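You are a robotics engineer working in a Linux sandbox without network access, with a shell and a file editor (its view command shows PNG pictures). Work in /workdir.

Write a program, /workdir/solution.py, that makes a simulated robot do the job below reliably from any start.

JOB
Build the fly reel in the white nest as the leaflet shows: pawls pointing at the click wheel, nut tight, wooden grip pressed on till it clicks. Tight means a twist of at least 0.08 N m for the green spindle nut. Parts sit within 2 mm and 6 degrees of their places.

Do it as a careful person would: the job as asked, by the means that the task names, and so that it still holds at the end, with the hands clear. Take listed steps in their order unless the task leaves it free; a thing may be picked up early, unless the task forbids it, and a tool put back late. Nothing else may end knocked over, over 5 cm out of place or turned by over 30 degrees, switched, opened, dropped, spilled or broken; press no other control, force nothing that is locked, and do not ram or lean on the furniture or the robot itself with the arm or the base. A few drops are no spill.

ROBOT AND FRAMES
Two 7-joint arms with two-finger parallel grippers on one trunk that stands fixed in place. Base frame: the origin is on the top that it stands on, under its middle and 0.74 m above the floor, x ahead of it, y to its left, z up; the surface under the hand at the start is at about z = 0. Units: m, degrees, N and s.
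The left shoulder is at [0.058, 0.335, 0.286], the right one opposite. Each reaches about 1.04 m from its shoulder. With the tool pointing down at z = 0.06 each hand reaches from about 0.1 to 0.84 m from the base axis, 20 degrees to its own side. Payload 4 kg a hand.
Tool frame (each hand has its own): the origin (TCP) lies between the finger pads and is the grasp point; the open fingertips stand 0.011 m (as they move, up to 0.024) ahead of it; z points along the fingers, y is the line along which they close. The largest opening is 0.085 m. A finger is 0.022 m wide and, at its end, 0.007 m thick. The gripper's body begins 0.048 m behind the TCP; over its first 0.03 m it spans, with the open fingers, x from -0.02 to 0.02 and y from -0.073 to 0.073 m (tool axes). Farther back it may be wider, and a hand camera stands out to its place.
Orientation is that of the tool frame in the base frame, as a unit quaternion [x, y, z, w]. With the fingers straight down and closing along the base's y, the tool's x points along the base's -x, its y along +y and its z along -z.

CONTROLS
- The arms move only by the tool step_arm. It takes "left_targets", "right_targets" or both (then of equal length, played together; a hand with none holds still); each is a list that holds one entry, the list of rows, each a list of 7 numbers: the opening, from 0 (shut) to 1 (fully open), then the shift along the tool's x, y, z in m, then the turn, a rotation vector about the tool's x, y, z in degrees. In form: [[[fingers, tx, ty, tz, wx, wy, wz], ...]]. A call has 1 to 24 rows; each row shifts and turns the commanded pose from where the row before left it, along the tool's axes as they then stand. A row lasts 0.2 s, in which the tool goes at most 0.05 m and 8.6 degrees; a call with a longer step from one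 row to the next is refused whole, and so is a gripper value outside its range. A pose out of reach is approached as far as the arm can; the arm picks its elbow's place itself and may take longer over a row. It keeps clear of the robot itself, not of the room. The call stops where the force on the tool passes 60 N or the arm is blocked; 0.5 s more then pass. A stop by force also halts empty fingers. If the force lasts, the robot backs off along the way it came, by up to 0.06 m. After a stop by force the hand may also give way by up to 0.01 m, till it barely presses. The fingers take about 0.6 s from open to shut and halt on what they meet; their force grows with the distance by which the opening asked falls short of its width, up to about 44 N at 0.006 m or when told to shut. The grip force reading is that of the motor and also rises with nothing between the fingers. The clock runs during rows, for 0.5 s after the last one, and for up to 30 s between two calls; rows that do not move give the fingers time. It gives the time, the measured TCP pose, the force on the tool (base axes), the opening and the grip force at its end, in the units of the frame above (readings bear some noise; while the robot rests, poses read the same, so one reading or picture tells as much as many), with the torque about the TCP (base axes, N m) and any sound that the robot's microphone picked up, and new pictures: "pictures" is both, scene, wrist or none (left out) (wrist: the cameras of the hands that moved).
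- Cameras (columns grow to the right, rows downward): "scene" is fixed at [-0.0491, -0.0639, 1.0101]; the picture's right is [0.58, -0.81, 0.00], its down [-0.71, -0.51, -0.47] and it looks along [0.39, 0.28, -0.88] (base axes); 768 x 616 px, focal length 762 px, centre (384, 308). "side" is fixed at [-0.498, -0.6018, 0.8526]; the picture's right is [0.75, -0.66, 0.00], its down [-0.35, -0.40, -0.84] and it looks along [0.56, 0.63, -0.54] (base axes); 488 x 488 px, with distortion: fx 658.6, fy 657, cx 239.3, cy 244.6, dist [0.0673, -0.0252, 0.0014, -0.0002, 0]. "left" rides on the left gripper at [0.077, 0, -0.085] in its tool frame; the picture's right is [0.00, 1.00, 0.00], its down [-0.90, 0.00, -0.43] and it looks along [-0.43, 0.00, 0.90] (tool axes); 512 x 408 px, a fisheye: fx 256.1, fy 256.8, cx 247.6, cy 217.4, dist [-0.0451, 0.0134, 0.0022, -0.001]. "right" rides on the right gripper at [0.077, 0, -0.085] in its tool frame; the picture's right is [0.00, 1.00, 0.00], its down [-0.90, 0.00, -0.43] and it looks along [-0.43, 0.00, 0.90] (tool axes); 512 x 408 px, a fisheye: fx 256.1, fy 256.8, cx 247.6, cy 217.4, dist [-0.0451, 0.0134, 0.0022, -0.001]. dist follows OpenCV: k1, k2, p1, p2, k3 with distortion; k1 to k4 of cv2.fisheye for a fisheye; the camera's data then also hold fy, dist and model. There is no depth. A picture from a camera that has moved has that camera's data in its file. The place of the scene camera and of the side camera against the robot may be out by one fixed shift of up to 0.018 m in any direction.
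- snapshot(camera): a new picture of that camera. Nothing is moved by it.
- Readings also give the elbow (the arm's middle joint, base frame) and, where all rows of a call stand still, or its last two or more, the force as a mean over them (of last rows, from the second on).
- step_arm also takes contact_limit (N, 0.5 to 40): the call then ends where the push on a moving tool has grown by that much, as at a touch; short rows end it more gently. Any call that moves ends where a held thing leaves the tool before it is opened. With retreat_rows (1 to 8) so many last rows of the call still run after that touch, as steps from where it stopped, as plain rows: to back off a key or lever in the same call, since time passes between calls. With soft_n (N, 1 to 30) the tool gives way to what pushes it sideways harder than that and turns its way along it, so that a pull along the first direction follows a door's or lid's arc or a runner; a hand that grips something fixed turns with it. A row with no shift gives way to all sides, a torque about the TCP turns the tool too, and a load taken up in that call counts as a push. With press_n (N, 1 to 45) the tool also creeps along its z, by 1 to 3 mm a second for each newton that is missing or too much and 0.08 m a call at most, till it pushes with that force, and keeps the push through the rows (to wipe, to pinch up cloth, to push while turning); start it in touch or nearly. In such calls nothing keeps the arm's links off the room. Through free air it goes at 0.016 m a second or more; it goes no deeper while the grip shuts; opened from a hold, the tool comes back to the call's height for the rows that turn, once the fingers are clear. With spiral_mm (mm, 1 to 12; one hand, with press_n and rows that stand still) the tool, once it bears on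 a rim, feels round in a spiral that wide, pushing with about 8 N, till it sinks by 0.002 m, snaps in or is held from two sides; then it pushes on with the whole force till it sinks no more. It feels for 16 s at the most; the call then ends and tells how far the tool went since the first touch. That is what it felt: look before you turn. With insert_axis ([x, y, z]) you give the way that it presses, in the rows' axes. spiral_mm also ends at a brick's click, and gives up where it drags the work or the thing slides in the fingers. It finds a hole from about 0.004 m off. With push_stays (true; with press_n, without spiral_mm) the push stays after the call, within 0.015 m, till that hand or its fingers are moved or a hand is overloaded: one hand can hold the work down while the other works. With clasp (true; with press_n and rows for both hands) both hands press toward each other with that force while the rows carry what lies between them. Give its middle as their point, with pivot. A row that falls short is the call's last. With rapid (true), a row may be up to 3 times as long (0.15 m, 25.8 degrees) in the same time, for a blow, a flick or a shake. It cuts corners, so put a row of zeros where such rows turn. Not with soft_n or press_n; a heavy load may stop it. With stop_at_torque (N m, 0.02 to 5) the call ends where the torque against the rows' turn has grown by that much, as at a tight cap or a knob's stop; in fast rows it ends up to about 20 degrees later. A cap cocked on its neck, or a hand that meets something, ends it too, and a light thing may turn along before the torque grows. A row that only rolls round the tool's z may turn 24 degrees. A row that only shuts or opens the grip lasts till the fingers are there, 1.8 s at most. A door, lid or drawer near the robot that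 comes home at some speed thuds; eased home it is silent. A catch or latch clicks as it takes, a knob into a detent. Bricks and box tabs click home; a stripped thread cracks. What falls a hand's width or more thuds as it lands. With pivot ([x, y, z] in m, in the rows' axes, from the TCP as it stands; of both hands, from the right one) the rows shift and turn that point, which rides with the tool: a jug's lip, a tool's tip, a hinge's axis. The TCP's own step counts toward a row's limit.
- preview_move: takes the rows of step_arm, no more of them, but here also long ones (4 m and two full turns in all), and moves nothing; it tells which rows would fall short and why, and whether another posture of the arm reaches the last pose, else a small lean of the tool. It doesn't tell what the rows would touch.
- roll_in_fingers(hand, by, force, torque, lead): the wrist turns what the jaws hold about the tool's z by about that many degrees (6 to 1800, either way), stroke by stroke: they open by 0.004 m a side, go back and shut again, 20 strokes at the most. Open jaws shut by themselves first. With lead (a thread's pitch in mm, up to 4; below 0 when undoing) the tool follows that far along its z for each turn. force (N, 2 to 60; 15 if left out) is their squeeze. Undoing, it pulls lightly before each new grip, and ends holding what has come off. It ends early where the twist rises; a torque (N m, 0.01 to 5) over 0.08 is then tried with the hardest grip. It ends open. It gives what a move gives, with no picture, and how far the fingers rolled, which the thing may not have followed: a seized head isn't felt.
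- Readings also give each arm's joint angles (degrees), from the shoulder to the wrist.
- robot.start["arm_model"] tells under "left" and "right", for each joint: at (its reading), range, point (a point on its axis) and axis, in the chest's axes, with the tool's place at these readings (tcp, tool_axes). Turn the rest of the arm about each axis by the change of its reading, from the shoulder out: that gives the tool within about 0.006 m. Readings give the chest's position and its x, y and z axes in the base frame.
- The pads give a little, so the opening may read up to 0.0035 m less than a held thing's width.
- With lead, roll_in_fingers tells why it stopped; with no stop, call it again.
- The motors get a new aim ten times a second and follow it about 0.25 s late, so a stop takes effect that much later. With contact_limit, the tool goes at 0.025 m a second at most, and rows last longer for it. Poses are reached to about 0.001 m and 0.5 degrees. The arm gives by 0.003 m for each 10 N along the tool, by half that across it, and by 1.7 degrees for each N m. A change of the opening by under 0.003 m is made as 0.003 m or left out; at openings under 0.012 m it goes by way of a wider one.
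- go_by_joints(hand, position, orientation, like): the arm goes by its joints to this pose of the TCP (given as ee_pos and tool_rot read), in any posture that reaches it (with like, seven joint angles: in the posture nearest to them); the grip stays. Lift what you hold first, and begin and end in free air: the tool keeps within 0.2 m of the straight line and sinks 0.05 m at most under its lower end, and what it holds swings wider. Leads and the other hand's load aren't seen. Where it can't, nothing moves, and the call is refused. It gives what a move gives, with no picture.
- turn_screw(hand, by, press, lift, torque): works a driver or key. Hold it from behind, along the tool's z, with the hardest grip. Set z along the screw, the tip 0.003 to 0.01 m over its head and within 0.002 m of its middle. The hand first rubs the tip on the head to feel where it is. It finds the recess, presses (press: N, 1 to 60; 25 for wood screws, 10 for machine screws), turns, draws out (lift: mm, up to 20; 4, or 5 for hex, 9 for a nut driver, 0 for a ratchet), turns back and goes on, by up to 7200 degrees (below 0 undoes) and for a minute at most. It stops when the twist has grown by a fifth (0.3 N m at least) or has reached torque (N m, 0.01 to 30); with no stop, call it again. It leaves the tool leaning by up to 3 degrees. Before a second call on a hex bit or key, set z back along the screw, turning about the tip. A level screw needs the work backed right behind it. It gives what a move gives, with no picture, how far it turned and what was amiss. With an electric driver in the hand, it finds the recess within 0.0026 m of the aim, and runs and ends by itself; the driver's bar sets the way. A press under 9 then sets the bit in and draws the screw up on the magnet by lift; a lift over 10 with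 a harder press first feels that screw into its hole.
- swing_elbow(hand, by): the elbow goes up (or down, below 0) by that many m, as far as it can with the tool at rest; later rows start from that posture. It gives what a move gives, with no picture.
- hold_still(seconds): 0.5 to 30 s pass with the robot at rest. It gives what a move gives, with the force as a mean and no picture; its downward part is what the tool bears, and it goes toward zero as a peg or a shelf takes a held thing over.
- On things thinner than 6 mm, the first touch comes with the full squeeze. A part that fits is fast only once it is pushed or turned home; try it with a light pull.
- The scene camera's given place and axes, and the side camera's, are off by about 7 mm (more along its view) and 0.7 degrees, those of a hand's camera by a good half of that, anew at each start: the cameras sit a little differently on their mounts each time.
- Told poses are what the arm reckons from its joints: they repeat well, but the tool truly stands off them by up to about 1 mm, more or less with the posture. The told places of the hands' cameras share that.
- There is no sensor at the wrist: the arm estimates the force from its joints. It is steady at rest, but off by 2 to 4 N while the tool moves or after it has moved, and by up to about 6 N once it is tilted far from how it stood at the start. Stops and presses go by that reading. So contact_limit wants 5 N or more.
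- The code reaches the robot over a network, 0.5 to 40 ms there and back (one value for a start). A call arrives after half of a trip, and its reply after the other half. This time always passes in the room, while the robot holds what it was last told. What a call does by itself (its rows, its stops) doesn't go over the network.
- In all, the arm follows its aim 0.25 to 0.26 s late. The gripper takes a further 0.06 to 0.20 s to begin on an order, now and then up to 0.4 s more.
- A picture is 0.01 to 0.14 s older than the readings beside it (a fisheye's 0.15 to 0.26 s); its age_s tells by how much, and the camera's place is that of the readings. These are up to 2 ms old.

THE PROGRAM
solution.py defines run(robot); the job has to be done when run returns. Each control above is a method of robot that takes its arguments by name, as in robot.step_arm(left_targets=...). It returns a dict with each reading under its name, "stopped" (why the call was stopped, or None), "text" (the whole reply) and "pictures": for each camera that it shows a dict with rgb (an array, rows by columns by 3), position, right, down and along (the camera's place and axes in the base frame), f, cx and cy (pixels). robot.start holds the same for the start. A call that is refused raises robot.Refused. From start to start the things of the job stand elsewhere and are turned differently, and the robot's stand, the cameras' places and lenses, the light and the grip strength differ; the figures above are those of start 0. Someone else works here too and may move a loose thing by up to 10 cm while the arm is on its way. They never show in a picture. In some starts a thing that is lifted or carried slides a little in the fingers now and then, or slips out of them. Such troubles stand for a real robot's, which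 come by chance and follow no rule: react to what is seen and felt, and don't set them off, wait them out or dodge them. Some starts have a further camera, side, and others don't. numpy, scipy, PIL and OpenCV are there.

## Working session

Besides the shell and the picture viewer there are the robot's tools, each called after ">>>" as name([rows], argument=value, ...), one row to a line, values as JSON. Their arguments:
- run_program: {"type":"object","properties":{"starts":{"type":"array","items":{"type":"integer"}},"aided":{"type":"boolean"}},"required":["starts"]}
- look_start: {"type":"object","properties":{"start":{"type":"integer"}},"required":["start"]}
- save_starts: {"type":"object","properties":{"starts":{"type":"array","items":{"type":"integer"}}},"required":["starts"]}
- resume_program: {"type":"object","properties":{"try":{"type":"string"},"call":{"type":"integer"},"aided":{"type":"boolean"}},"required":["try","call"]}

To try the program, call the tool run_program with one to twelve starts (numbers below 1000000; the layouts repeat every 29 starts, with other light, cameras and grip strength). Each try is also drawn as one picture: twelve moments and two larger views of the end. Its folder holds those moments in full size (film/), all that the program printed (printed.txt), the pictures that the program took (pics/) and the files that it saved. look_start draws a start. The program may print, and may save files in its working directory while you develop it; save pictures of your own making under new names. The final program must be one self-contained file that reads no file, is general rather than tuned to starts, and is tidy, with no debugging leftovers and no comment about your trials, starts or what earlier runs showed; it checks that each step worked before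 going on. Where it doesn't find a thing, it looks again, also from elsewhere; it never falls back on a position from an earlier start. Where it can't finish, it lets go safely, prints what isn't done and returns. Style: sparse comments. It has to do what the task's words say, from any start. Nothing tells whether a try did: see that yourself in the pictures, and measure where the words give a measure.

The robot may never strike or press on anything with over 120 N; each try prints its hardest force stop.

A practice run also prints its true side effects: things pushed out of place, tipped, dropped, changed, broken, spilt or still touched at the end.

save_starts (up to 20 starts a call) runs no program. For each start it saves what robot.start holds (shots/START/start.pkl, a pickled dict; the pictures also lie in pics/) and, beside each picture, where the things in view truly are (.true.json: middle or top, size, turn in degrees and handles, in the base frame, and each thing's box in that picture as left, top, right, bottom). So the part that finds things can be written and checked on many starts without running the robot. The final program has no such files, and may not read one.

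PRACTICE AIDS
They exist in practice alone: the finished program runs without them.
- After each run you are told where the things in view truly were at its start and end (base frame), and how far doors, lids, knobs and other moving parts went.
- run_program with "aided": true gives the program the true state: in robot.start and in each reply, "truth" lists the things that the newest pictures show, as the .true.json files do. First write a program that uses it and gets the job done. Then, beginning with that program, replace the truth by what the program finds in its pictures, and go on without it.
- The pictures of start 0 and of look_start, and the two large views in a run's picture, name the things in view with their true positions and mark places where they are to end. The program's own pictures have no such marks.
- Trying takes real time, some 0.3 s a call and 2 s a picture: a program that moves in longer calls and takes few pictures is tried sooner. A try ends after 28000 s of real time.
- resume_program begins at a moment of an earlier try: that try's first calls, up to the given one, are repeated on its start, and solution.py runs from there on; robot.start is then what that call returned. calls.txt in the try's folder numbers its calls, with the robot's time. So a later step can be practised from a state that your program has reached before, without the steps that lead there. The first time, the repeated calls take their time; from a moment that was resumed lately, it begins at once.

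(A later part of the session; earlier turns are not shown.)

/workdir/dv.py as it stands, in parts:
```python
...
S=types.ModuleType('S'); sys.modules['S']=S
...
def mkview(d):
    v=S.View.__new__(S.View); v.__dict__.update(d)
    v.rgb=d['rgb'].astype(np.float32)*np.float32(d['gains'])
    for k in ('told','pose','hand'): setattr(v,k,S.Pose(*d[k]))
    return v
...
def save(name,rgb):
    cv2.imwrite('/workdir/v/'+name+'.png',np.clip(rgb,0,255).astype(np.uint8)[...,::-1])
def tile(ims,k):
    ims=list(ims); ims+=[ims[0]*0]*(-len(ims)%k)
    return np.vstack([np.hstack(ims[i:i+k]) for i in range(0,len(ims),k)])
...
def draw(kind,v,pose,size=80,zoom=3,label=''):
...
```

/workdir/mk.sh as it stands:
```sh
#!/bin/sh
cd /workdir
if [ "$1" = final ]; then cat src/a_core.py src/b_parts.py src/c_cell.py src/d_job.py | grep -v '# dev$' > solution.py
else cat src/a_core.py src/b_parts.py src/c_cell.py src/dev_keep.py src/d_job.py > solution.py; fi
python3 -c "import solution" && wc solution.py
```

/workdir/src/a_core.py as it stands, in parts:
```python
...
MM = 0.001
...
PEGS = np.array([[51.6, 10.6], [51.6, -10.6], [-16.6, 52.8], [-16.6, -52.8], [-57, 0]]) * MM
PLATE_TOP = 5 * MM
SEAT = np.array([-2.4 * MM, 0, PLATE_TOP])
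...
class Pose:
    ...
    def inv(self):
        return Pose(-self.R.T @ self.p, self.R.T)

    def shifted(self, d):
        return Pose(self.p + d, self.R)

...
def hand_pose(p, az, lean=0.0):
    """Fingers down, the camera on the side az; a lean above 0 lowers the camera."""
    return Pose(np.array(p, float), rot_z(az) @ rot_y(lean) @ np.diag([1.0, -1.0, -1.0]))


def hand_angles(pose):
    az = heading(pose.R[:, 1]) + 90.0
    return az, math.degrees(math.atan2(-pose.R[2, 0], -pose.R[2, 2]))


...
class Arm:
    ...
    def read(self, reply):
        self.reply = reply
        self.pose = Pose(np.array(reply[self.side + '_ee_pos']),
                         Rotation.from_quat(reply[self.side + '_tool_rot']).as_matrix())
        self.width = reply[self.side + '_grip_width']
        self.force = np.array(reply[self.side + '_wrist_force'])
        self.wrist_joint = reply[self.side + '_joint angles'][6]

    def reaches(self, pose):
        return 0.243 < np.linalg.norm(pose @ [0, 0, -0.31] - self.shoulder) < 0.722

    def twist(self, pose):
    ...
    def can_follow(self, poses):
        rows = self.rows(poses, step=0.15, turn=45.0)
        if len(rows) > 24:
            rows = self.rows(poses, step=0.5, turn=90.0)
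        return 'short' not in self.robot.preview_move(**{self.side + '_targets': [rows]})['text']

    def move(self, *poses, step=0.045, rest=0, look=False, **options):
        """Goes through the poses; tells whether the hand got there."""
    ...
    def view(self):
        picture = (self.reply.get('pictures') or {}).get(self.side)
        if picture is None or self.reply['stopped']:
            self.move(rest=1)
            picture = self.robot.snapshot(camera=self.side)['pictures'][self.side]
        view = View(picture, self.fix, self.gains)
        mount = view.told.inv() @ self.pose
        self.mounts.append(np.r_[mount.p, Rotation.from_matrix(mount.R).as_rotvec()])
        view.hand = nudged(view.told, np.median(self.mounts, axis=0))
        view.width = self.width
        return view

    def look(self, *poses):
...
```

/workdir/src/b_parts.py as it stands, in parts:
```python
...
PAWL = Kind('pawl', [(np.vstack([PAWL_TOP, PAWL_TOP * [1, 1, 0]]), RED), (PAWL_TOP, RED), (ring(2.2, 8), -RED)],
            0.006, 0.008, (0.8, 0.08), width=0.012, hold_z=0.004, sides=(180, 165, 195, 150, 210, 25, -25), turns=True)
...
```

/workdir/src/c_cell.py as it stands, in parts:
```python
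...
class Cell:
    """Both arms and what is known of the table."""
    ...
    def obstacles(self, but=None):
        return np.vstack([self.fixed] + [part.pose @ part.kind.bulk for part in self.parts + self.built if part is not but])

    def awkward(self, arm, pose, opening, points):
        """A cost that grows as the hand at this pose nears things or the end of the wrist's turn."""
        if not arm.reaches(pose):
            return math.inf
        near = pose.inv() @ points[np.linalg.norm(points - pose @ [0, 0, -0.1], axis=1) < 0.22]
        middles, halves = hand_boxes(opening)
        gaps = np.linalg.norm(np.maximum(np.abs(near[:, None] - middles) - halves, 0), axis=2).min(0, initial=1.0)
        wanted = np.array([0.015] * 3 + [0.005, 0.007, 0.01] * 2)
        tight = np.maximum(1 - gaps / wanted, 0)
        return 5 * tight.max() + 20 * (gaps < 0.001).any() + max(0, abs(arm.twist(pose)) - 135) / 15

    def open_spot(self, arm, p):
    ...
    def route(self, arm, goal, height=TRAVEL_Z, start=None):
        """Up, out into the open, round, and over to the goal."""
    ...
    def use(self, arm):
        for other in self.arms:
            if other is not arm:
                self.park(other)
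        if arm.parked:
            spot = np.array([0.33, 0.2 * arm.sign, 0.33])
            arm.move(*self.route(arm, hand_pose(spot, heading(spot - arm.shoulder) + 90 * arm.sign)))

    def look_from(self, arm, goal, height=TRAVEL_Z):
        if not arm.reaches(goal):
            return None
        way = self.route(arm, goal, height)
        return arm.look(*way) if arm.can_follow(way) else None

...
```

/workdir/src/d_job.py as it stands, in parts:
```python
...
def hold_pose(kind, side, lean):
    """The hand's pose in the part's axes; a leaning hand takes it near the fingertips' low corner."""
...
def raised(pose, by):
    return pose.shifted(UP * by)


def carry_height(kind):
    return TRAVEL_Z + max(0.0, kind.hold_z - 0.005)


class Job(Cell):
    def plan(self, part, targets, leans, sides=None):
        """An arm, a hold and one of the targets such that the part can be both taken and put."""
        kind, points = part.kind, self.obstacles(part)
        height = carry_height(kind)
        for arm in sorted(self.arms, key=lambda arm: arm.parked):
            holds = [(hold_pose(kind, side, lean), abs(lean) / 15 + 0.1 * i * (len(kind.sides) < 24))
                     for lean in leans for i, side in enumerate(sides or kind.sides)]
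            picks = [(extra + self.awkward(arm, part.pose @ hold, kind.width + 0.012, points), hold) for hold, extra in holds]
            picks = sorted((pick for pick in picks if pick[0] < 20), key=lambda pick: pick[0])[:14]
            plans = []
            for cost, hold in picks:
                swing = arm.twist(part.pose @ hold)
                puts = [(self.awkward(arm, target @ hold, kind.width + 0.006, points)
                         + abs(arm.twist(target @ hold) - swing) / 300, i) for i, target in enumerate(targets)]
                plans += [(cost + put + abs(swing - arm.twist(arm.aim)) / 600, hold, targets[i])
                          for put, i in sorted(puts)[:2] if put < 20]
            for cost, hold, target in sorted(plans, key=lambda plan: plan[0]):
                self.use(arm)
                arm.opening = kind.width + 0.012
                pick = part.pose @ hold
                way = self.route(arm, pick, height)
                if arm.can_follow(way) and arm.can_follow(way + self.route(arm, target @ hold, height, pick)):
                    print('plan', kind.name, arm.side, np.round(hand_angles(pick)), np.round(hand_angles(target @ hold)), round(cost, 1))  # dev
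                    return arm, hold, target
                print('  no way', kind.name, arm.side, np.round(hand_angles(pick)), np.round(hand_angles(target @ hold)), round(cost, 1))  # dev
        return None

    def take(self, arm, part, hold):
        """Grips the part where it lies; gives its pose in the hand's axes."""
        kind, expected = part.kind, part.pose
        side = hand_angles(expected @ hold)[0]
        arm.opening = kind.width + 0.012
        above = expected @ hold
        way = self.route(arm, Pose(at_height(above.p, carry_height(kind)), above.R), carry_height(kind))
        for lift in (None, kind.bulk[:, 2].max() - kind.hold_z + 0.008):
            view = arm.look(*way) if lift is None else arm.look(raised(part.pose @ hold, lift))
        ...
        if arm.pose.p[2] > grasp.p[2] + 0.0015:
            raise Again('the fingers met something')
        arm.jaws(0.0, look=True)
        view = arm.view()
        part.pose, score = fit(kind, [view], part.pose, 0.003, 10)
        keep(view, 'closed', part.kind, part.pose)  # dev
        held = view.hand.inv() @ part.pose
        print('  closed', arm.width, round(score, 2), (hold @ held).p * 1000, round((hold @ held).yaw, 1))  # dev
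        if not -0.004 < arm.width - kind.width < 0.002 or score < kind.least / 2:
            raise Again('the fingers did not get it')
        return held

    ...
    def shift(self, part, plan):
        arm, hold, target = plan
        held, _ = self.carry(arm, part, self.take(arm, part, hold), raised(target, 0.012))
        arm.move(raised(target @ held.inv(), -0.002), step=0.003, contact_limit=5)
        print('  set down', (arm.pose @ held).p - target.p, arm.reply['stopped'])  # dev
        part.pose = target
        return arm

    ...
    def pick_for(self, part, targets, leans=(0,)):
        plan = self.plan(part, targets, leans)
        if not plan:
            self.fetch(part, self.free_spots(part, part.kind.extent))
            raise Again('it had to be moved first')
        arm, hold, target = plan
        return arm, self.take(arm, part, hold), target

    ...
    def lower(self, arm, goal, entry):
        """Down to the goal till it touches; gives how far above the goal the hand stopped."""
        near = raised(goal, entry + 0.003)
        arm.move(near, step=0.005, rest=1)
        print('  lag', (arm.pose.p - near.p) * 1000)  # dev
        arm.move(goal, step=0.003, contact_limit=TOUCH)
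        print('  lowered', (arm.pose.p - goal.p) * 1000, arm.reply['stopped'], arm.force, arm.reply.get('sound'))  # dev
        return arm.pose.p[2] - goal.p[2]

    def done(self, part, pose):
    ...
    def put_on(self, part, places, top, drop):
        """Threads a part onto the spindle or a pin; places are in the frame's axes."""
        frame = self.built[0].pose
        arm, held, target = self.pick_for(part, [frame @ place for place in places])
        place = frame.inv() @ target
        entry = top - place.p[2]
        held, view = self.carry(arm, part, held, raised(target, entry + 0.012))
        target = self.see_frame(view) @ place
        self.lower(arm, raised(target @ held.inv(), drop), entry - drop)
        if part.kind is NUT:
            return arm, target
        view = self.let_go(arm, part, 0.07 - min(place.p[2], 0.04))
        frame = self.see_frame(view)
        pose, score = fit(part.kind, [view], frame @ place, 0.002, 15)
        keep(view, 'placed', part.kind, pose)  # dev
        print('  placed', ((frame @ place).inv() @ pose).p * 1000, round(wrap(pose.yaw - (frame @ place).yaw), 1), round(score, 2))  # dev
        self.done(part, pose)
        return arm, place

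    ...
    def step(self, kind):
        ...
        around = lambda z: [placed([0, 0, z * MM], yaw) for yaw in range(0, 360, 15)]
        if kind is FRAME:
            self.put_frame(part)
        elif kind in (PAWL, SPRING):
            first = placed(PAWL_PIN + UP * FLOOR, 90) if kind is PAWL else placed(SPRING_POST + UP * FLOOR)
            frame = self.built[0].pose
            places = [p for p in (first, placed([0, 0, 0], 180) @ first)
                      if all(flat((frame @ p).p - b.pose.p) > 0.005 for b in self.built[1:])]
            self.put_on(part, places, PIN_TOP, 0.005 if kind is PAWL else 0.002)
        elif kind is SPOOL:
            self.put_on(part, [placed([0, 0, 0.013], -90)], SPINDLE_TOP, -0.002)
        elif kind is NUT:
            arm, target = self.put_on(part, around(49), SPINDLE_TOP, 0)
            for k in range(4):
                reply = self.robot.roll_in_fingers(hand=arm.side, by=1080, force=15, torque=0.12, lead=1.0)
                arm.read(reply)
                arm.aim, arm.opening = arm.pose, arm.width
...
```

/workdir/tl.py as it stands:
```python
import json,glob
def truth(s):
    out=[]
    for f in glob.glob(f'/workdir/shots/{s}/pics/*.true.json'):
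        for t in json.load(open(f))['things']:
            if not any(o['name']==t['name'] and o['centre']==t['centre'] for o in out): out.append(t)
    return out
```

```bash
cd /workdir && head -52 runs/009_start31/printed.txt | cut -c1-170; cat > kv.py <<'EOF'
from dv import *
def kept(run):
    f=sorted(glob.glob(f'/workdir/runs/{run}*/kept.pkl'))[-1]
    return [(tag,getattr(S,k),S.Pose(*p),mkview(d)) for tag,k,p,d in pickle.load(open(f,'rb'))]
if __name__=='__main__':
    K=kept(sys.argv[1]); a=int(sys.argv[2]) if len(sys.argv)>2 else 0; b=int(sys.argv[3]) if len(sys.argv)>3 else a+30
    tags=sys.argv[4].split(',') if len(sys.argv)>4 else None
    ims=[]
    for i,(tag,k,p,v) in enumerate(K):
        if a<=i<b and (not tags or tag in tags):
            ims.append(draw(k,v,p,*((240,1) if k.radius>0.02 else (120,2) if k is S.SPRING else (80,3)),f'{i} {tag} {k.name}'))
    print(len(K)); save('a',tile(ims,6))
EOF
python3 kv.py 009 0 24
```

```text
right fix [ 0.77 -1.21 -1.9 ] [-0.13 -0.13 -0.01] nest [0.36 0.08 0.  ] -5.391151273218583 0.15601897913556398 5
left fix [-0.38  2.28  4.83] [ 0.08 -0.02 -0.04] nest [0.36 0.08 0.  ] -5.984994830079245 0.10270221700068306 3
stock frame [0.31 0.28] 93 0.55
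stock spool [ 0.42 -0.07] 67 0.87
stock click wheel [0.22 0.07] 0 0.69
stock nut [0.14 0.08] 0 0.73
stock bearing [ 0.27 -0.06] 0 0.96
stock bearing [0.2  0.14] 0 0.9
stock spacer [0.45 0.27] 0 0.72
stock grip [0.27 0.04] 152 0.53
stock pawl [ 0.19 -0.08] 116 0.67
stock pawl [ 0.17 -0.  ] 140 0.61
stock spring [0.08 0.06] -84 0.62
stock spring [0.22 0.18] 88 0.62
plan frame left [123.  -0.] [24. -0.] 0.3
  seen frame [ 0.35 -1.97] 0.0 0.58
  seen frame [0.08 0.14] -0.4 0.5
  down [ 0.03 -1.31  1.1 ] None [-0.9  0.3  0. ]
  closed 0.0076 0.45 [ 0.63  0.32 -0.94] 0.2
  carried 0.0076 0.46 [ 0.07 -0.07  0.  ] -0.0 None
  lag [ 0.54 -1.14  1.36]
  lowered [ 0.44 -0.84  3.96] stopped in row 5 (left hand): the force on the tool changed by as much as was asked; the commanded pose now lies on the row's line, as far a
  frame [ 0.36 -0.36  1.4 ] -0.16 0.55
  no way click wheel left [30. -0.] [54. -0.] 0.1
  no way click wheel left [15. -0.] [54. -0.] 0.1
  no way click wheel left [30. -0.] [69. -0.] 0.1
  no way click wheel left [60. -0.] [84. -0.] 0.1
  no way click wheel left [ 0. -0.] [54. -0.] 0.1
  no way click wheel left [60. -0.] [69. -0.] 0.1
  no way click wheel left [15. -0.] [69. -0.] 0.1
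  no way click wheel left [-75.  -0.] [-66.  -0.] 0.2
  no way click wheel left [270.  -0.] [-66.  -0.] 0.2
  no way click wheel left [ 0. -0.] [69. -0.] 0.2
  no way click wheel left [-60.  -0.] [-66.  -0.] 0.2
  no way click wheel left [270.  -0.] [-81.  -0.] 0.2
  no way click wheel left [-15.  -0.] [54. -0.] 0.2
  no way click wheel left [-45.  -0.] [-66.  -0.] 0.2
  no way click wheel left [-75.  -0.] [-81.  -0.] 0.2
  no way click wheel left [240.  -0.] [264.  -0.] 0.2
  no way click wheel left [240.  -0.] [249.  -0.] 0.2
  no way click wheel left [-60.  -0.] [-81.  -0.] 0.2
  no way click wheel left [-30.  -0.] [-66.  -0.] 0.2
  no way click wheel left [-15.  -0.] [69. -0.] 0.2
  no way click wheel left [-45.  -0.] [-81.  -0.] 0.3
  no way click wheel left [210.  -0.] [234.  -0.] 0.3
  no way click wheel left [-30.  -0.] [54. -0.] 0.3
  no way click wheel left [210.  -0.] [249.  -0.] 0.3
  no way click wheel left [195.  -0.] [234.  -0.] 0.3
  no way click wheel left [195.  -0.] [249.  -0.] 0.4
  no way click wheel left [180.  -0.] [234.  -0.] 0.4
  no way click wheel left [180.  -0.] [249.  -0.] 0.5
plan click wheel right [-45.  -0.] [-66.  -0.] 0.1
32
```

View /workdir/v/a.png

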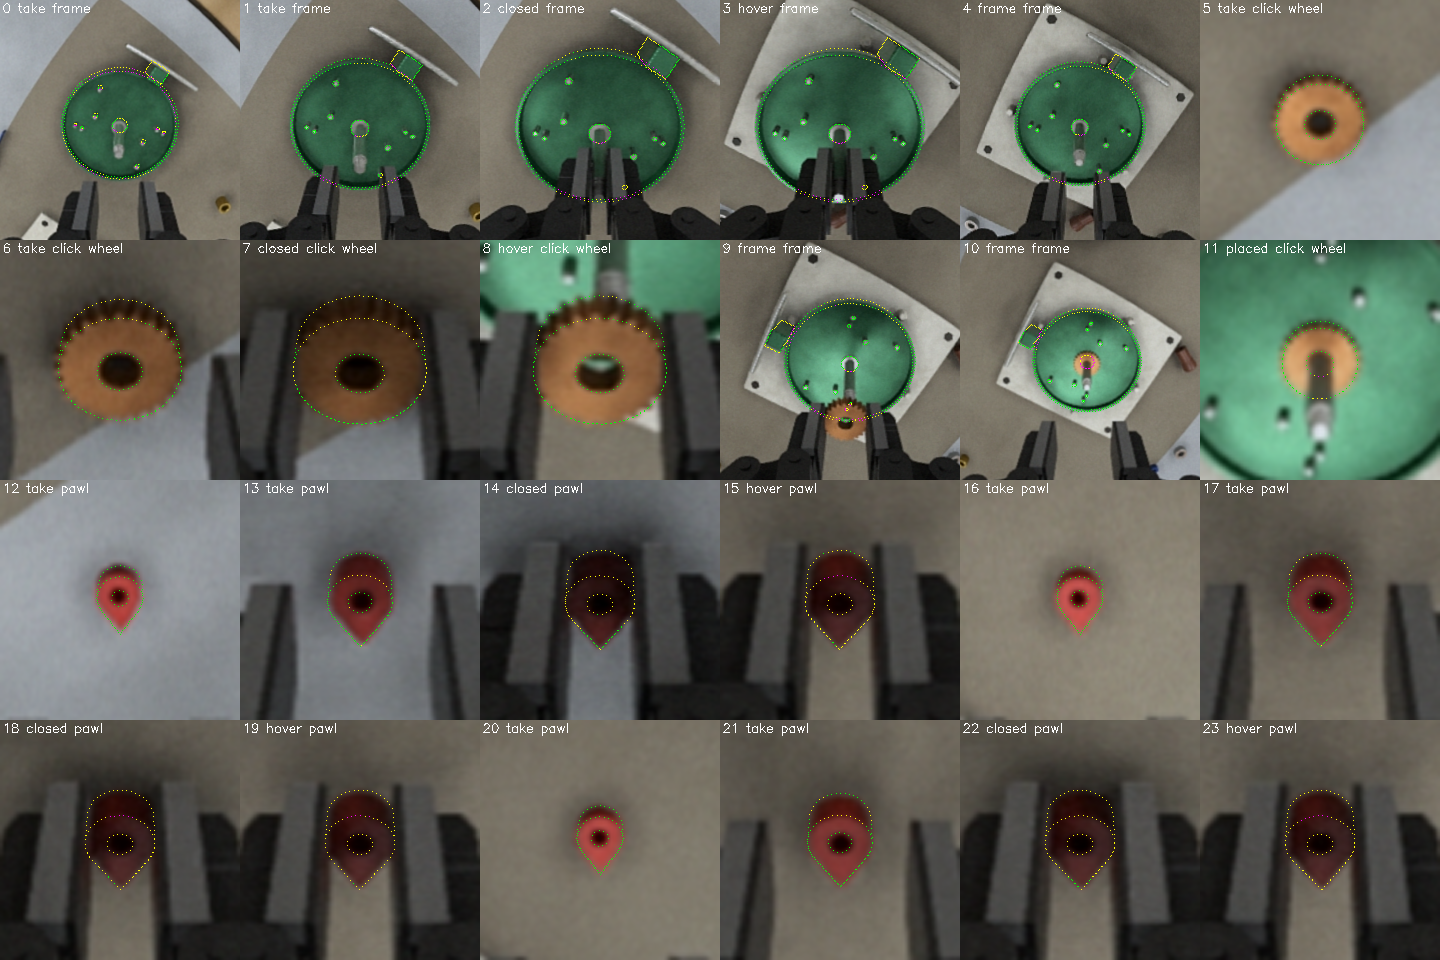

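```bash
cd /workdir && sed -n 53,72p runs/009_start31/printed.txt | cut -c1-230; sed -n 45,75p runs/009_start31/calls.txt | tr '\n' ';'
```

```text
  seen click wheel [ 0.24 -0.24] 0.0 0.63
  seen click wheel [ 0.17 -0.17] 0.0 0.44
  down [1.29 1.41 0.32] None [-0.9  0.9  1. ]
  closed 0.0219 0.31 [-0.4   0.29 -0.15] 0.3
  carried 0.0219 0.47 [ 0.06 -0.06  0.  ] -0.0 None
  frame [-0.26 -0.23  0.55] 0.82 0.4
  lag [1.67 0.39 0.12]
  lowered [ 1.97  0.39 49.32] stopped in row 7 (right hand): the force on the tool changed by as much as was asked; the commanded pose now lies on the row's line, as far along as the tool got [-1.5  1.5  0.4] None
  frame [0.39 0.32 0.98] 0.0 0.49
  placed [-0.1   0.42  0.  ] 0.0 0.68
plan pawl right [-40.  -0.] [-60.  -0.] 0.0
  seen pawl [ 0.59 -0.05] 4.5 0.66
  seen pawl [ 0.06 -0.37] 1.9 0.44
  down [-0.08 -1.23  0.5 ] None [-0.6 -0.1  0.4]
  closed 0.0119 0.18 [ 1.   -0.14 -0.42] -0.3
  carried 0.0119 0.16 [0.12 0.06 0.  ] -0.7 None
  set down [-0. -0. -0.] stopped in row 5 (right hand): the force on the tool changed by as much as was asked; the commanded pose now lies on the row's line, as far along as the tool got
  seen pawl [-0.88 -0.41] -3.1 0.58
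AGAIN pawl it had to be moved first
plan pawl right [-63.  -0.] [-60.  -0.] 0.0
45 112.3 s preview_move;46 112.3 s preview_move;47 115.1 s step_arm;48 116.3 s step_arm;49 118.7 s step_arm;50 120.8 s step_arm;51 121.8 s step_arm;52 127.3 s step_arm;53 128.4 s step_arm;54 129.8 s step_arm;55 131.5 s step_arm;56 133.4 s step_arm;57 134.8 s step_arm;58 135.0 s preview_move;59 135.0 s preview_move;60 135.1 s preview_move;61 135.1 s preview_move;62 135.1 s preview_move;63 135.2 s preview_move;64 135.2 s preview_move;65 135.2 s preview_move;66 135.3 s preview_move;67 135.3 s preview_move;68 135.3 s preview_move;69 135.4 s preview_move;70 135.4 s preview_move;71 135.4 s preview_move;72 135.5 s preview_move;73 135.5 s preview_move;74 135.6 s preview_move;75 135.6 s preview_move;
```

```bash
cd /workdir && python3 - <<'EOF'
import re
s=open('src/a_core.py').read()
s=s.replace("PLATE_TOP = 5 * MM","PLATE_TOP = 6 * MM")
s=s.replace("""        view.width = self.width
        return view""","""        view.width = self.width
        self.aim = view.hand
        return view""")
s=s.replace("""        return 'short' not in self.robot.preview_move(**{self.side + '_targets': [rows]})['text']""","""        text = self.robot.preview_move(**{self.side + '_targets': [rows]})['text']
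        if 'short' in text: print('   preview', len(rows), text[:260])  # dev
        return 'short' not in text""")
s=s.replace("""    def reaches(self, pose):
        return 0.243 < np.linalg.norm(pose @ [0, 0, -0.31] - self.shoulder) < 0.722
""","""    def slack(self, pose):
        \"\"\"How far the wrist is from the nearest and the farthest that the elbow allows.\"\"\"
        stretch = np.linalg.norm(pose @ [0, 0, -0.31] - self.shoulder)
        return min(stretch - 0.243, 0.722 - stretch)
""")
open('src/a_core.py','w').write(s)
s=open('src/c_cell.py').read()
s=s.replace("if not arm.reaches(pose):","if arm.slack(pose) < 0:").replace("if not arm.reaches(goal):","if arm.slack(goal) < 0:")
s=s.replace("""        return 5 * tight.max() + 20 * (gaps < 0.001).any() + max(0, abs(arm.twist(pose)) - 135) / 15
""","""        strain = max(0, abs(arm.twist(pose)) - 135) / 15 + max(0, 0.05 - arm.slack(pose)) * 30
        return 5 * tight.max() + 20 * (gaps < 0.001).any() + strain
""")
open('src/c_cell.py','w').write(s)
s=open('src/d_job.py').read()
a=s.index("    def plan(self"); b=s.index("    def take(self")
s=s[:a]+'''    def options(self, arm, part, targets, leans, sides):
        """Holds and targets for this arm, the handiest first."""
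        kind, points = part.kind, self.obstacles(part)
        holds = [(hold_pose(kind, side, lean), abs(lean) / 15 + 0.1 * i * (len(kind.sides) < 24))
                 for lean in leans for i, side in enumerate(sides or kind.sides)]
        picks = [(extra + self.awkward(arm, part.pose @ hold, kind.width + 0.012, points), hold) for hold, extra in holds]
        found = []
        for cost, hold in sorted((pick for pick in picks if pick[0] < 20), key=lambda pick: pick[0])[:24]:
            twist = arm.twist(part.pose @ hold)
            cost += 0.5 * arm.parked + abs(twist - arm.twist(arm.aim)) / 600
            puts = [self.awkward(arm, target @ hold, kind.width + 0.006, points) + abs(arm.twist(target @ hold) - twist) / 300
                    for target in targets]
            puts = [(cost + puts[i], targets[i]) for i in np.argsort(puts)[:3] if puts[i] < 20]
            found += [(puts[0][0], hold, [target for _, target in puts])] if puts else []
        return sorted(found, key=lambda option: option[0])

    def plan(self, part, targets, leans, sides=None):
        """An arm, a hold and one of the targets such that the part can be both taken and put."""
        height = carry_height(part.kind)
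        options = {arm: self.options(arm, part, targets, leans, sides) for arm in self.arms}
        for arm in sorted(filter(options.get, self.arms), key=lambda arm: options[arm][0][0]):
            self.use(arm)
            arm.opening = part.kind.width + 0.012
            for cost, hold, handy in options[arm]:
                pick = part.pose @ hold
                way = self.route(arm, pick, height)
                for target in handy if arm.can_follow(way) else []:
                    if arm.can_follow(way + self.route(arm, target @ hold, height, pick)):
                        print('plan', part.kind.name, arm.side, np.round(hand_angles(pick)), np.round(hand_angles(target @ hold)), round(cost, 1))  # dev
                        return arm, hold, target
                print('  no way', part.kind.name, arm.side, np.round(hand_angles(pick)), round(cost, 1))  # dev
        return None

'''+s[b:]
s=s.replace("""        print('  lag', (arm.pose.p - near.p) * 1000)  # dev
""","""        print('  lag', (arm.pose.p - near.p) * 1000)  # dev
        arm.aim = Pose(arm.pose.p, arm.aim.R)
        arm.move(raised(near, -0.002))
        print('  lag', (arm.pose.p - arm.aim.p) * 1000)  # dev
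""")
s=s.replace("arm.reply['stopped'], arm.force, arm.reply.get('sound'))","bool(arm.reply['stopped']), arm.force, arm.reply.get('sound'))").replace("print('  set down', (arm.pose @ held).p - target.p, arm.reply['stopped'])","print('  set down', ((arm.pose @ held).p - target.p) * 1000, bool(arm.reply['stopped']))")
s=s.replace("""        arm, held, target = self.pick_for(part, [frame @ place for place in places])
        place = frame.inv() @ target
""","""        arm, held, target = self.pick_for(part, [raised(frame @ place, max(drop, 0) + 0.001) for place in places])
        target = raised(target, -max(drop, 0) - 0.001)
        place = frame.inv() @ target
""")
s=s.replace("score < kind.least / 2","score < 0.08").replace("PIN_TOP, 0.005 if kind is PAWL else 0.002)","PIN_TOP, 0.005 if kind is PAWL else 0.003)")
open('src/d_job.py','w').write(s)
EOF
./mk.sh
```

```text
 1055  6091 50038 solution.py
```

>>> run_program(starts=[31])

```text
start 31: the program ran to its end; ended at 279 s after 118 calls; force stops 0; side effects: none; picture: runs/010_start31/film.png
truly, at the start (base frame, m): fly reel frame middle [0.31, 0.289, 0.031], turned 3.0 degrees; bronze click wheel middle [0.219, 0.065, 0.004], turned -128.0 degrees; red pawl middle [0.168, -0.001, 0.004], turned -35.0 degrees; pawl spring middle [0.219, 0.196, 0.004], turned -3.0 degrees; small spool bearing middle [0.269, -0.06, 0.004], turned 60.0 degrees; red pawl middle [0.19, -0.083, 0.004], turned -58.0 degrees; pawl spring middle [0.087, 0.042, 0.004], turned -175.0 degrees; small spool bearing middle [0.201, 0.142, 0.004], turned 52.0 degrees; brass bearing spacer middle [0.45, 0.272, 0.007], turned -21.0 degrees; fly reel spool middle [0.424, -0.068, 0.02], turned 67.0 degrees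; green spindle nut middle [0.139, 0.084, 0.007], turned -92.0 degrees; wooden grip middle [0.266, 0.038, 0.007], turned -30.0 degrees; fly reel leaflet middle [0.627, 0.055, 0.133], turned -95.0 degrees; knurled rotor nut middle [0.362, -0.266, 0.007], turned -95.0 degrees; rusty bearing middle [0.292, -0.26, 0.006], turned -95.0 degrees; care kit case middle [0.358, 0.598, 0.012], turned -95.0 degrees
truly, at the end (base frame, m): fly reel frame middle [0.362, 0.081, 0.037], turned -95.0 degrees; bronze click wheel middle [0.354, 0.082, 0.016], turned -149.0 degrees; red pawl middle [0.357, 0.103, 0.014], turned 111.0 degrees; pawl spring middle [0.219, 0.196, 0.004], turned -3.0 degrees; small spool bearing middle [0.269, -0.06, 0.004], turned 60.0 degrees; red pawl middle [0.353, 0.06, 0.014], turned -125.0 degrees; pawl spring middle [0.087, 0.042, 0.004], turned -175.0 degrees; small spool bearing middle [0.201, 0.142, 0.004], turned 52.0 degrees; brass bearing spacer middle [0.45, 0.272, 0.007], turned -21.0 degrees; fly reel spool middle [0.424, -0.068, 0.02], turned 67.0 degrees; green spindle nut middle [0.139, 0.084, 0.007], turned -92.0 degrees; wooden grip middle [0.266, 0.038, 0.007], turned -30.0 degrees; pink swab carton middle [0.178, 0.658, 0.031], turned -95.0 degrees; gear brush middle [0.19, 0.791, 0.045], turned -95.0 degrees; white oiler middle [0.171, 0.59, 0.04], turned -95.0 degrees; yellow grease jar middle [0.185, 0.733, 0.021], turned -95.0 degrees
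w 10 left hand would fall short: row 7, 8 (row 7: joint 1, 7 at its end (1 is at the shoulder); short by 0.002 m and 24.0 degrees; another posture of the arm reaches the last pose)
stock frame [0.31 0.28] 93 0.56
stock spool [ 0.42 -0.07] 67 0.88
stock click wheel [0.22 0.07] 0 0.69
stock nut [0.14 0.09] 0 0.75
stock bearing [ 0.27 -0.06] 0 0.96
stock bearing [0.2  0.14] 0 0.91
stock spacer [0.45 0.27] 0 0.69
stock grip [0.27 0.04] 152 0.52
stock pawl [ 0.19 -0.08] 115 0.69
stock pawl [ 0.17 -0.  ] 146 0.62
stock spring [0.09 0.06] -84 0.62
stock spring [0.22 0.18] 87 0.62
plan frame right [33. -0.] [-66.  -0.] 0.9
  seen frame [-0.05 -2.62] 0.5 0.51
  seen frame [-0.    0.09] -0.3 0.48
  down [-0.14 -0.18 -1.1 ] None [-1.4  1.1  0. ]
  closed 0.0076 0.39 [ 0.06 -0.25  0.2 ] -0.4
  carried 0.0076 0.36 [-0.19  0.12 -0.  ] -0.0 None
  lag [ 0.1   0.46 -0.6 ]
  lag [-0.6  -0.04  0.4 ]
  lowered [0.   0.26 2.9 ] False [-2.9 -0.2  5.3] None
  frame [0.09 0.27 0.05] 0.0 0.44
plan click wheel right [-45.  -0.] [-66.  -0.] 0.0
  seen click wheel [ 0.24 -0.69] 0.0 0.62
  seen click wheel [-0.07  0.26] 0.0 0.42
  down [-0.06  0.77  0.22] None [-0.6  0.9  0.7]
  closed 0.0219 0.35 [ 0.44 -0.4   0.03] -0.3
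  carried 0.0219 0.48 [ 0.   -0.12  0.  ] -0.0 None
  frame [-0.24 -0.35  0.68] -0.43 0.39
  lag [-0.71 -0.47 -0.67]
  lag [0.29 0.23 0.23]
  lowered [0.29 0.13 3.43] False [-1.8 -0.7  5.6] None
  frame [-0.09  0.    0.23] -0.43 0.39
  placed [0.23 0.42 0.  ] 0.0 0.61
plan pawl right [-35.  -0.] [84. -0.] 3.9
  seen pawl [ 0.56 -0.68] -1.5 0.66
  seen pawl [0. 0.] 1.9 0.45
  down [-0.59  0.16 -0.4 ] None [ 0.1 -0.4  0.2]
  closed 0.0119 0.17 [-0.48 -0.18 -0.72] -0.5
  carried 0.0119 0.16 [ 1.17 -0.2  -0.  ] -26.8 None
  frame [-0.63 -0.05 -0.05] -0.38 0.25
  lag [ 0.64  0.29 -0.22]
  lag [-0.36 -0.41  0.58]
  lowered [ 0.24 -0.01  5.08] True [-0.5  1.1 -1.4] None
  frame [-0.64  0.1  -0.35] 0.3 0.34
  placed [0.15 0.27 0.  ] 25.8 0.7
plan pawl left [-65.  -0.] [264.  -0.] 4.3
  seen pawl [ 1.   -0.19] 3.6 0.65
  seen pawl [-0.13  0.11] 1.8 0.45
  down [-0.06 -0.67  0.1 ] None [-0.9 -0.6 -0.4]
  closed 0.0119 0.21 [ 0.35 -0.54  0.05] 0.0
  carried 0.0119 0.21 [ 0.79 -0.03 -0.  ] 28.4 None
  frame [0.29 0.37 0.28] -0.4 0.31
  lag [ 0.38 -0.25 -0.58]
  lag [ 0.18 -0.35  0.22]
  lowered [0.18 0.05 0.22] False [-0.3 -0.7 -0.6] None
  frame [0.27 0.61 0.28] 0.0 0.4
  placed [0. 0. 0.] -31.5 0.8
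plan spring right [102.  -0.] [ 9. -0.] 4.8
Not finished: the spring was lost
```

```bash
cd /workdir && python3 kv.py 010 12 40
```

```text
27
```

View /workdir/v/a.png

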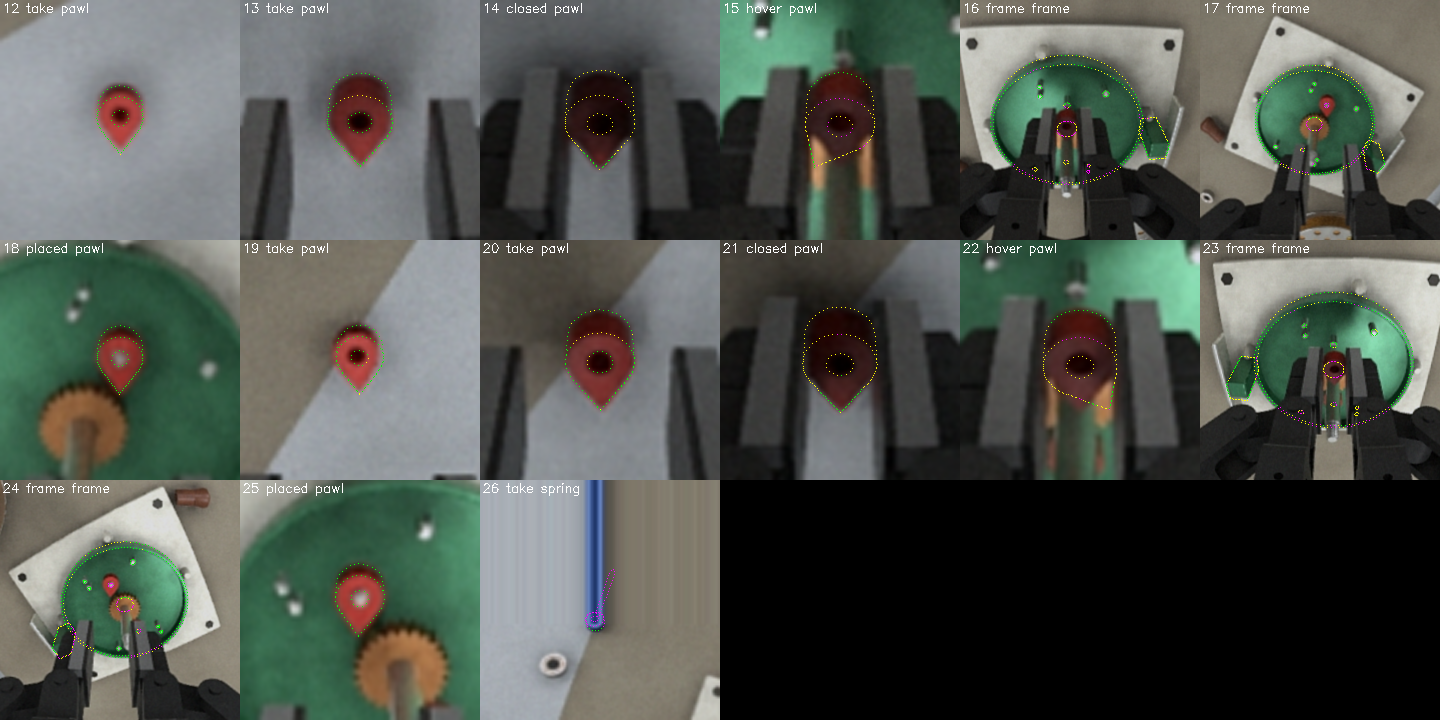

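```bash
cd /workdir && tail -14 runs/010_start31/calls.txt | tr '\n' ';'; ls runs/010_start31/pics | tail -4; python3 - <<'EOF'
from kv import *
K=kept('010')
tag,k,p,v=K[-1]; print(v.hand.p,S.hand_angles(v.hand),p.p,p.yaw)
for tag,k,p,v in K[12:16]: print(tag,v.hand.p*1000,S.hand_angles(v.hand))
EOF
```

```text
105 236.6 s step_arm;106 238.1 s step_arm;107 243.6 s step_arm;108 249.0 s step_arm;109 251.6 s step_arm;110 257.1 s step_arm;111 257.1 s preview_move;112 257.1 s preview_move;113 262.6 s step_arm;114 264.8 s step_arm;115 270.3 s step_arm;116 272.4 s step_arm;117 273.8 s step_arm;118 278.9 s step_arm;133_left.json
133_left.png
143_right.json
143_right.png
[ 0.2817 -0.0353  0.2341] (102.01360139790907, 0.04277148181689229) [0.2187 0.1778 0.    ] 87.11369991498557
take [168.076   -1.0811 105.7351] (-34.81543322510501, 0.09329363949493501)
take [170.1696  -3.1539  39.8973] (-35.76697859441421, -0.08900731021593904)
closed [169.0198  -2.2453  28.9217] (-34.21806448990449, -0.06213054881507671)
hover [355.4594 103.9491  59.9125] (85.12377626819713, -0.3621892828704455)
```

```bash
cd /workdir && cat > src/dev_exp.py <<'EOF'

np.set_printoptions(precision=2, suppress=True, linewidth=200)
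def run(robot):
    cell = Cell(robot)
    arm = cell.arms[0]
    cell.use(arm)
    rng = np.random.default_rng(0)
    def err():
        d = arm.aim.inv() @ arm.pose
        return np.r_[(arm.pose.p - arm.aim.p) * 1000, Rotation.from_matrix(d.R).as_rotvec(degrees=True)]
    for az, p in ((80, [0.35, 0.1, 0.12]), (-60, [0.3, 0.25, 0.12])):
        arm.move(*cell.route(arm, hand_pose(p, az)))
        print('far', err())
        for k in range(3):
            arm.move(rest=1); print(' rest', err())
        for d, opt in (([0, 0, -9], {}), ([0.7, 0, -9], {}), ([0, 0.7, -2], {}), ([-0.5, -0.5, -2], {}), ([0, 0, -9], dict(contact_limit=7)), ([0.7, -0.7, -9], dict(contact_limit=7)), ([0, 0, 20], {})):
            arm.move(arm.aim.shifted(np.array(d) / 1000), step=0.005, **opt)
            print(d, opt, err())
            for k in range(2):
                arm.move(rest=1); print('      rest', err())
        pic = robot.snapshot(camera='right')['pictures']['right']
        print('cam', (np.array(pic['position']) - arm.aim @ [0.077, 0, -0.085]) * 1000)
EOF
cat src/a_core.py src/b_parts.py src/c_cell.py src/dev_exp.py > solution.py
```

```text
(no output)
```

>>> run_program(starts=[31])

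```text
start 31: the program ran to its end; ended at 63 s after 55 calls; force stops 0; side effects: none; picture: runs/011_start31/film.png
truly, at the start (base frame, m): fly reel frame middle [0.31, 0.289, 0.031], turned 3.0 degrees; bronze click wheel middle [0.219, 0.065, 0.004], turned -128.0 degrees; red pawl middle [0.168, -0.001, 0.004], turned -35.0 degrees; pawl spring middle [0.219, 0.196, 0.004], turned -3.0 degrees; small spool bearing middle [0.269, -0.06, 0.004], turned 60.0 degrees; red pawl middle [0.19, -0.083, 0.004], turned -58.0 degrees; pawl spring middle [0.087, 0.042, 0.004], turned -175.0 degrees; small spool bearing middle [0.201, 0.142, 0.004], turned 52.0 degrees; brass bearing spacer middle [0.45, 0.272, 0.007], turned -21.0 degrees; fly reel spool middle [0.424, -0.068, 0.02], turned 67.0 degrees; green spindle nut middle [0.139, 0.084, 0.007], turned -92.0 degrees; wooden grip middle [0.266, 0.038, 0.007], turned -30.0 degrees; fly reel leaflet middle [0.627, 0.055, 0.133], turned -95.0 degrees; knurled rotor nut middle [0.362, -0.266, 0.007], turned -95.0 degrees; rusty bearing middle [0.292, -0.26, 0.006], turned -95.0 degrees; care kit case middle [0.358, 0.598, 0.012], turned -95.0 degrees
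truly, at the end (base frame, m): fly reel frame middle [0.31, 0.289, 0.031], turned 3.0 degrees; bronze click wheel middle [0.219, 0.065, 0.004], turned -128.0 degrees; red pawl middle [0.168, -0.001, 0.004], turned -35.0 degrees; pawl spring middle [0.219, 0.196, 0.004], turned -3.0 degrees; small spool bearing middle [0.269, -0.06, 0.004], turned 60.0 degrees; red pawl middle [0.19, -0.083, 0.004], turned -58.0 degrees; pawl spring middle [0.087, 0.042, 0.004], turned -175.0 degrees; small spool bearing middle [0.201, 0.142, 0.004], turned 52.0 degrees; brass bearing spacer middle [0.45, 0.272, 0.007], turned -21.0 degrees; fly reel spool middle [0.424, -0.068, 0.02], turned 67.0 degrees; green spindle nut middle [0.139, 0.084, 0.007], turned -92.0 degrees; wooden grip middle [0.266, 0.038, 0.007], turned -30.0 degrees; purple disc box middle [0.161, 0.481, 0.022], turned -95.0 degrees; care kit case middle [0.358, 0.598, 0.012], turned -95.0 degrees; bearing tube middle [0.166, 0.537, 0.029], turned -95.0 degrees; pink swab carton middle [0.178, 0.658, 0.031], turned -95.0 degrees
[-0.2  -0.1   0.    0.16 -0.01 -0.02]
 rest [-0.2  -0.2   0.    0.16 -0.01 -0.02]
[0, 0, -9] {} [-0.2  -0.1  -0.7   0.07 -0.09 -0.02]
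      rest [-0.1   0.2  -0.1   0.16 -0.01 -0.02]
      rest [-0.1   0.2  -0.2   0.16 -0.01 -0.02]
[0.7, 0, -9] {} [ 0.3   0.1   0.2   0.16 -0.01 -0.02]
      rest [ 0.2   0.   -0.    0.16 -0.01 -0.02]
      rest [ 0.2   0.    0.1   0.16 -0.01 -0.02]
[0, 0.7, -2] {} [-0.5  -0.1  -0.3   0.16 -0.01 -0.02]
      rest [-0.4  -0.1  -0.1   0.16 -0.01 -0.02]
      rest [-0.4  -0.1  -0.1   0.16 -0.01 -0.02]
[-0.5, -0.5, -2] {} [ 0.1   0.3  -0.3   0.16 -0.01 -0.02]
      rest [ 0.2   0.4   0.    0.16 -0.01 -0.02]
      rest [ 0.2   0.4   0.    0.16 -0.01 -0.02]
[0, 0, -9] {'contact_limit': 7} [-0.1   0.4  -0.4   0.16 -0.01 -0.02]
      rest [ 0.    0.5   0.1   0.16 -0.01 -0.02]
      rest [ 0.    0.5  -0.    0.16 -0.01 -0.02]
[0.7, -0.7, -9] {'contact_limit': 7} [ 0.1  -0.2  -0.2   0.07 -0.09 -0.02]
      rest [ 0.2   0.    0.3   0.16 -0.01 -0.02]
      rest [ 0.2   0.    0.2   0.16 -0.01 -0.02]
[0, 0, 20] {} [ 0.4   0.4   0.3   0.16 -0.01 -0.02]
      rest [ 0.3   0.3  -0.2   0.16 -0.01 -0.02]
      rest [ 0.2   0.3  -0.2   0.16 -0.01 -0.02]
cam [ 0.93  0.07 -0.3 ]
far [-0.1 -0.2 -0.3  0.   0.  -0.1]
 rest [ 0.   -0.4   0.   -0.06 -0.1  -0.1 ]
 rest [ 0.   -0.4   0.1  -0.06 -0.1  -0.1 ]
 rest [ 0.   -0.4   0.   -0.06 -0.1  -0.1 ]
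[0, 0, -9] {} [ 0.4   0.4  -0.3  -0.06 -0.1  -0.1 ]
      rest [ 0.4   0.3  -0.3  -0.06 -0.1  -0.1 ]
      rest [ 0.4   0.3  -0.2  -0.06 -0.1  -0.1 ]
[0.7, 0, -9] {} [ 0.1  -0.8  -0.3  -0.06 -0.1  -0.1 ]
      rest [ 0.2  -0.8  -0.   -0.06 -0.1  -0.1 ]
      rest [ 0.2  -0.8  -0.   -0.06 -0.1  -0.1 ]
[0, 0.7, -2] {} [ 0.3  -0.4  -0.4  -0.06 -0.1  -0.1 ]
      rest [ 0.3  -0.1   0.1  -0.06 -0.1  -0.1 ]
      rest [ 0.2  -0.1   0.2  -0.06 -0.1  -0.1 ]
[-0.5, -0.5, -2] {} [-0.1  -0.1  -0.4  -0.06 -0.1  -0.1 ]
      rest [ 0.1  -0.1   0.   -0.06 -0.1  -0.1 ]
      rest [ 0.1  -0.1  -0.1  -0.06 -0.1  -0.1 ]
[0, 0, -9] {'contact_limit': 7} [ 0.2   0.2  -0.   -0.06 -0.1  -0.1 ]
      rest [ 0.5   0.1  -0.2  -0.06 -0.1  -0.1 ]
      rest [ 0.5   0.1  -0.1  -0.06 -0.1  -0.1 ]
[0.7, -0.7, -9] {'contact_limit': 7} [ 0.1  -0.2  -0.2  -0.06 -0.1  -0.1 ]
      rest [ 0.3  -0.2  -0.1  -0.06 -0.1  -0.1 ]
      rest [ 0.3  -0.2  -0.1  -0.06 -0.1  -0.1 ]
[0, 0, 20] {} [ 0.4   0.   -0.   -0.06 -0.1  -0.1 ]
      rest [ 0.4   0.    0.1  -0.06 -0.1  -0.1 ]
      rest [ 0.4   0.    0.1  -0.06 -0.1  -0.1 ]
cam [-0.2  -0.42  0.3 ]
```

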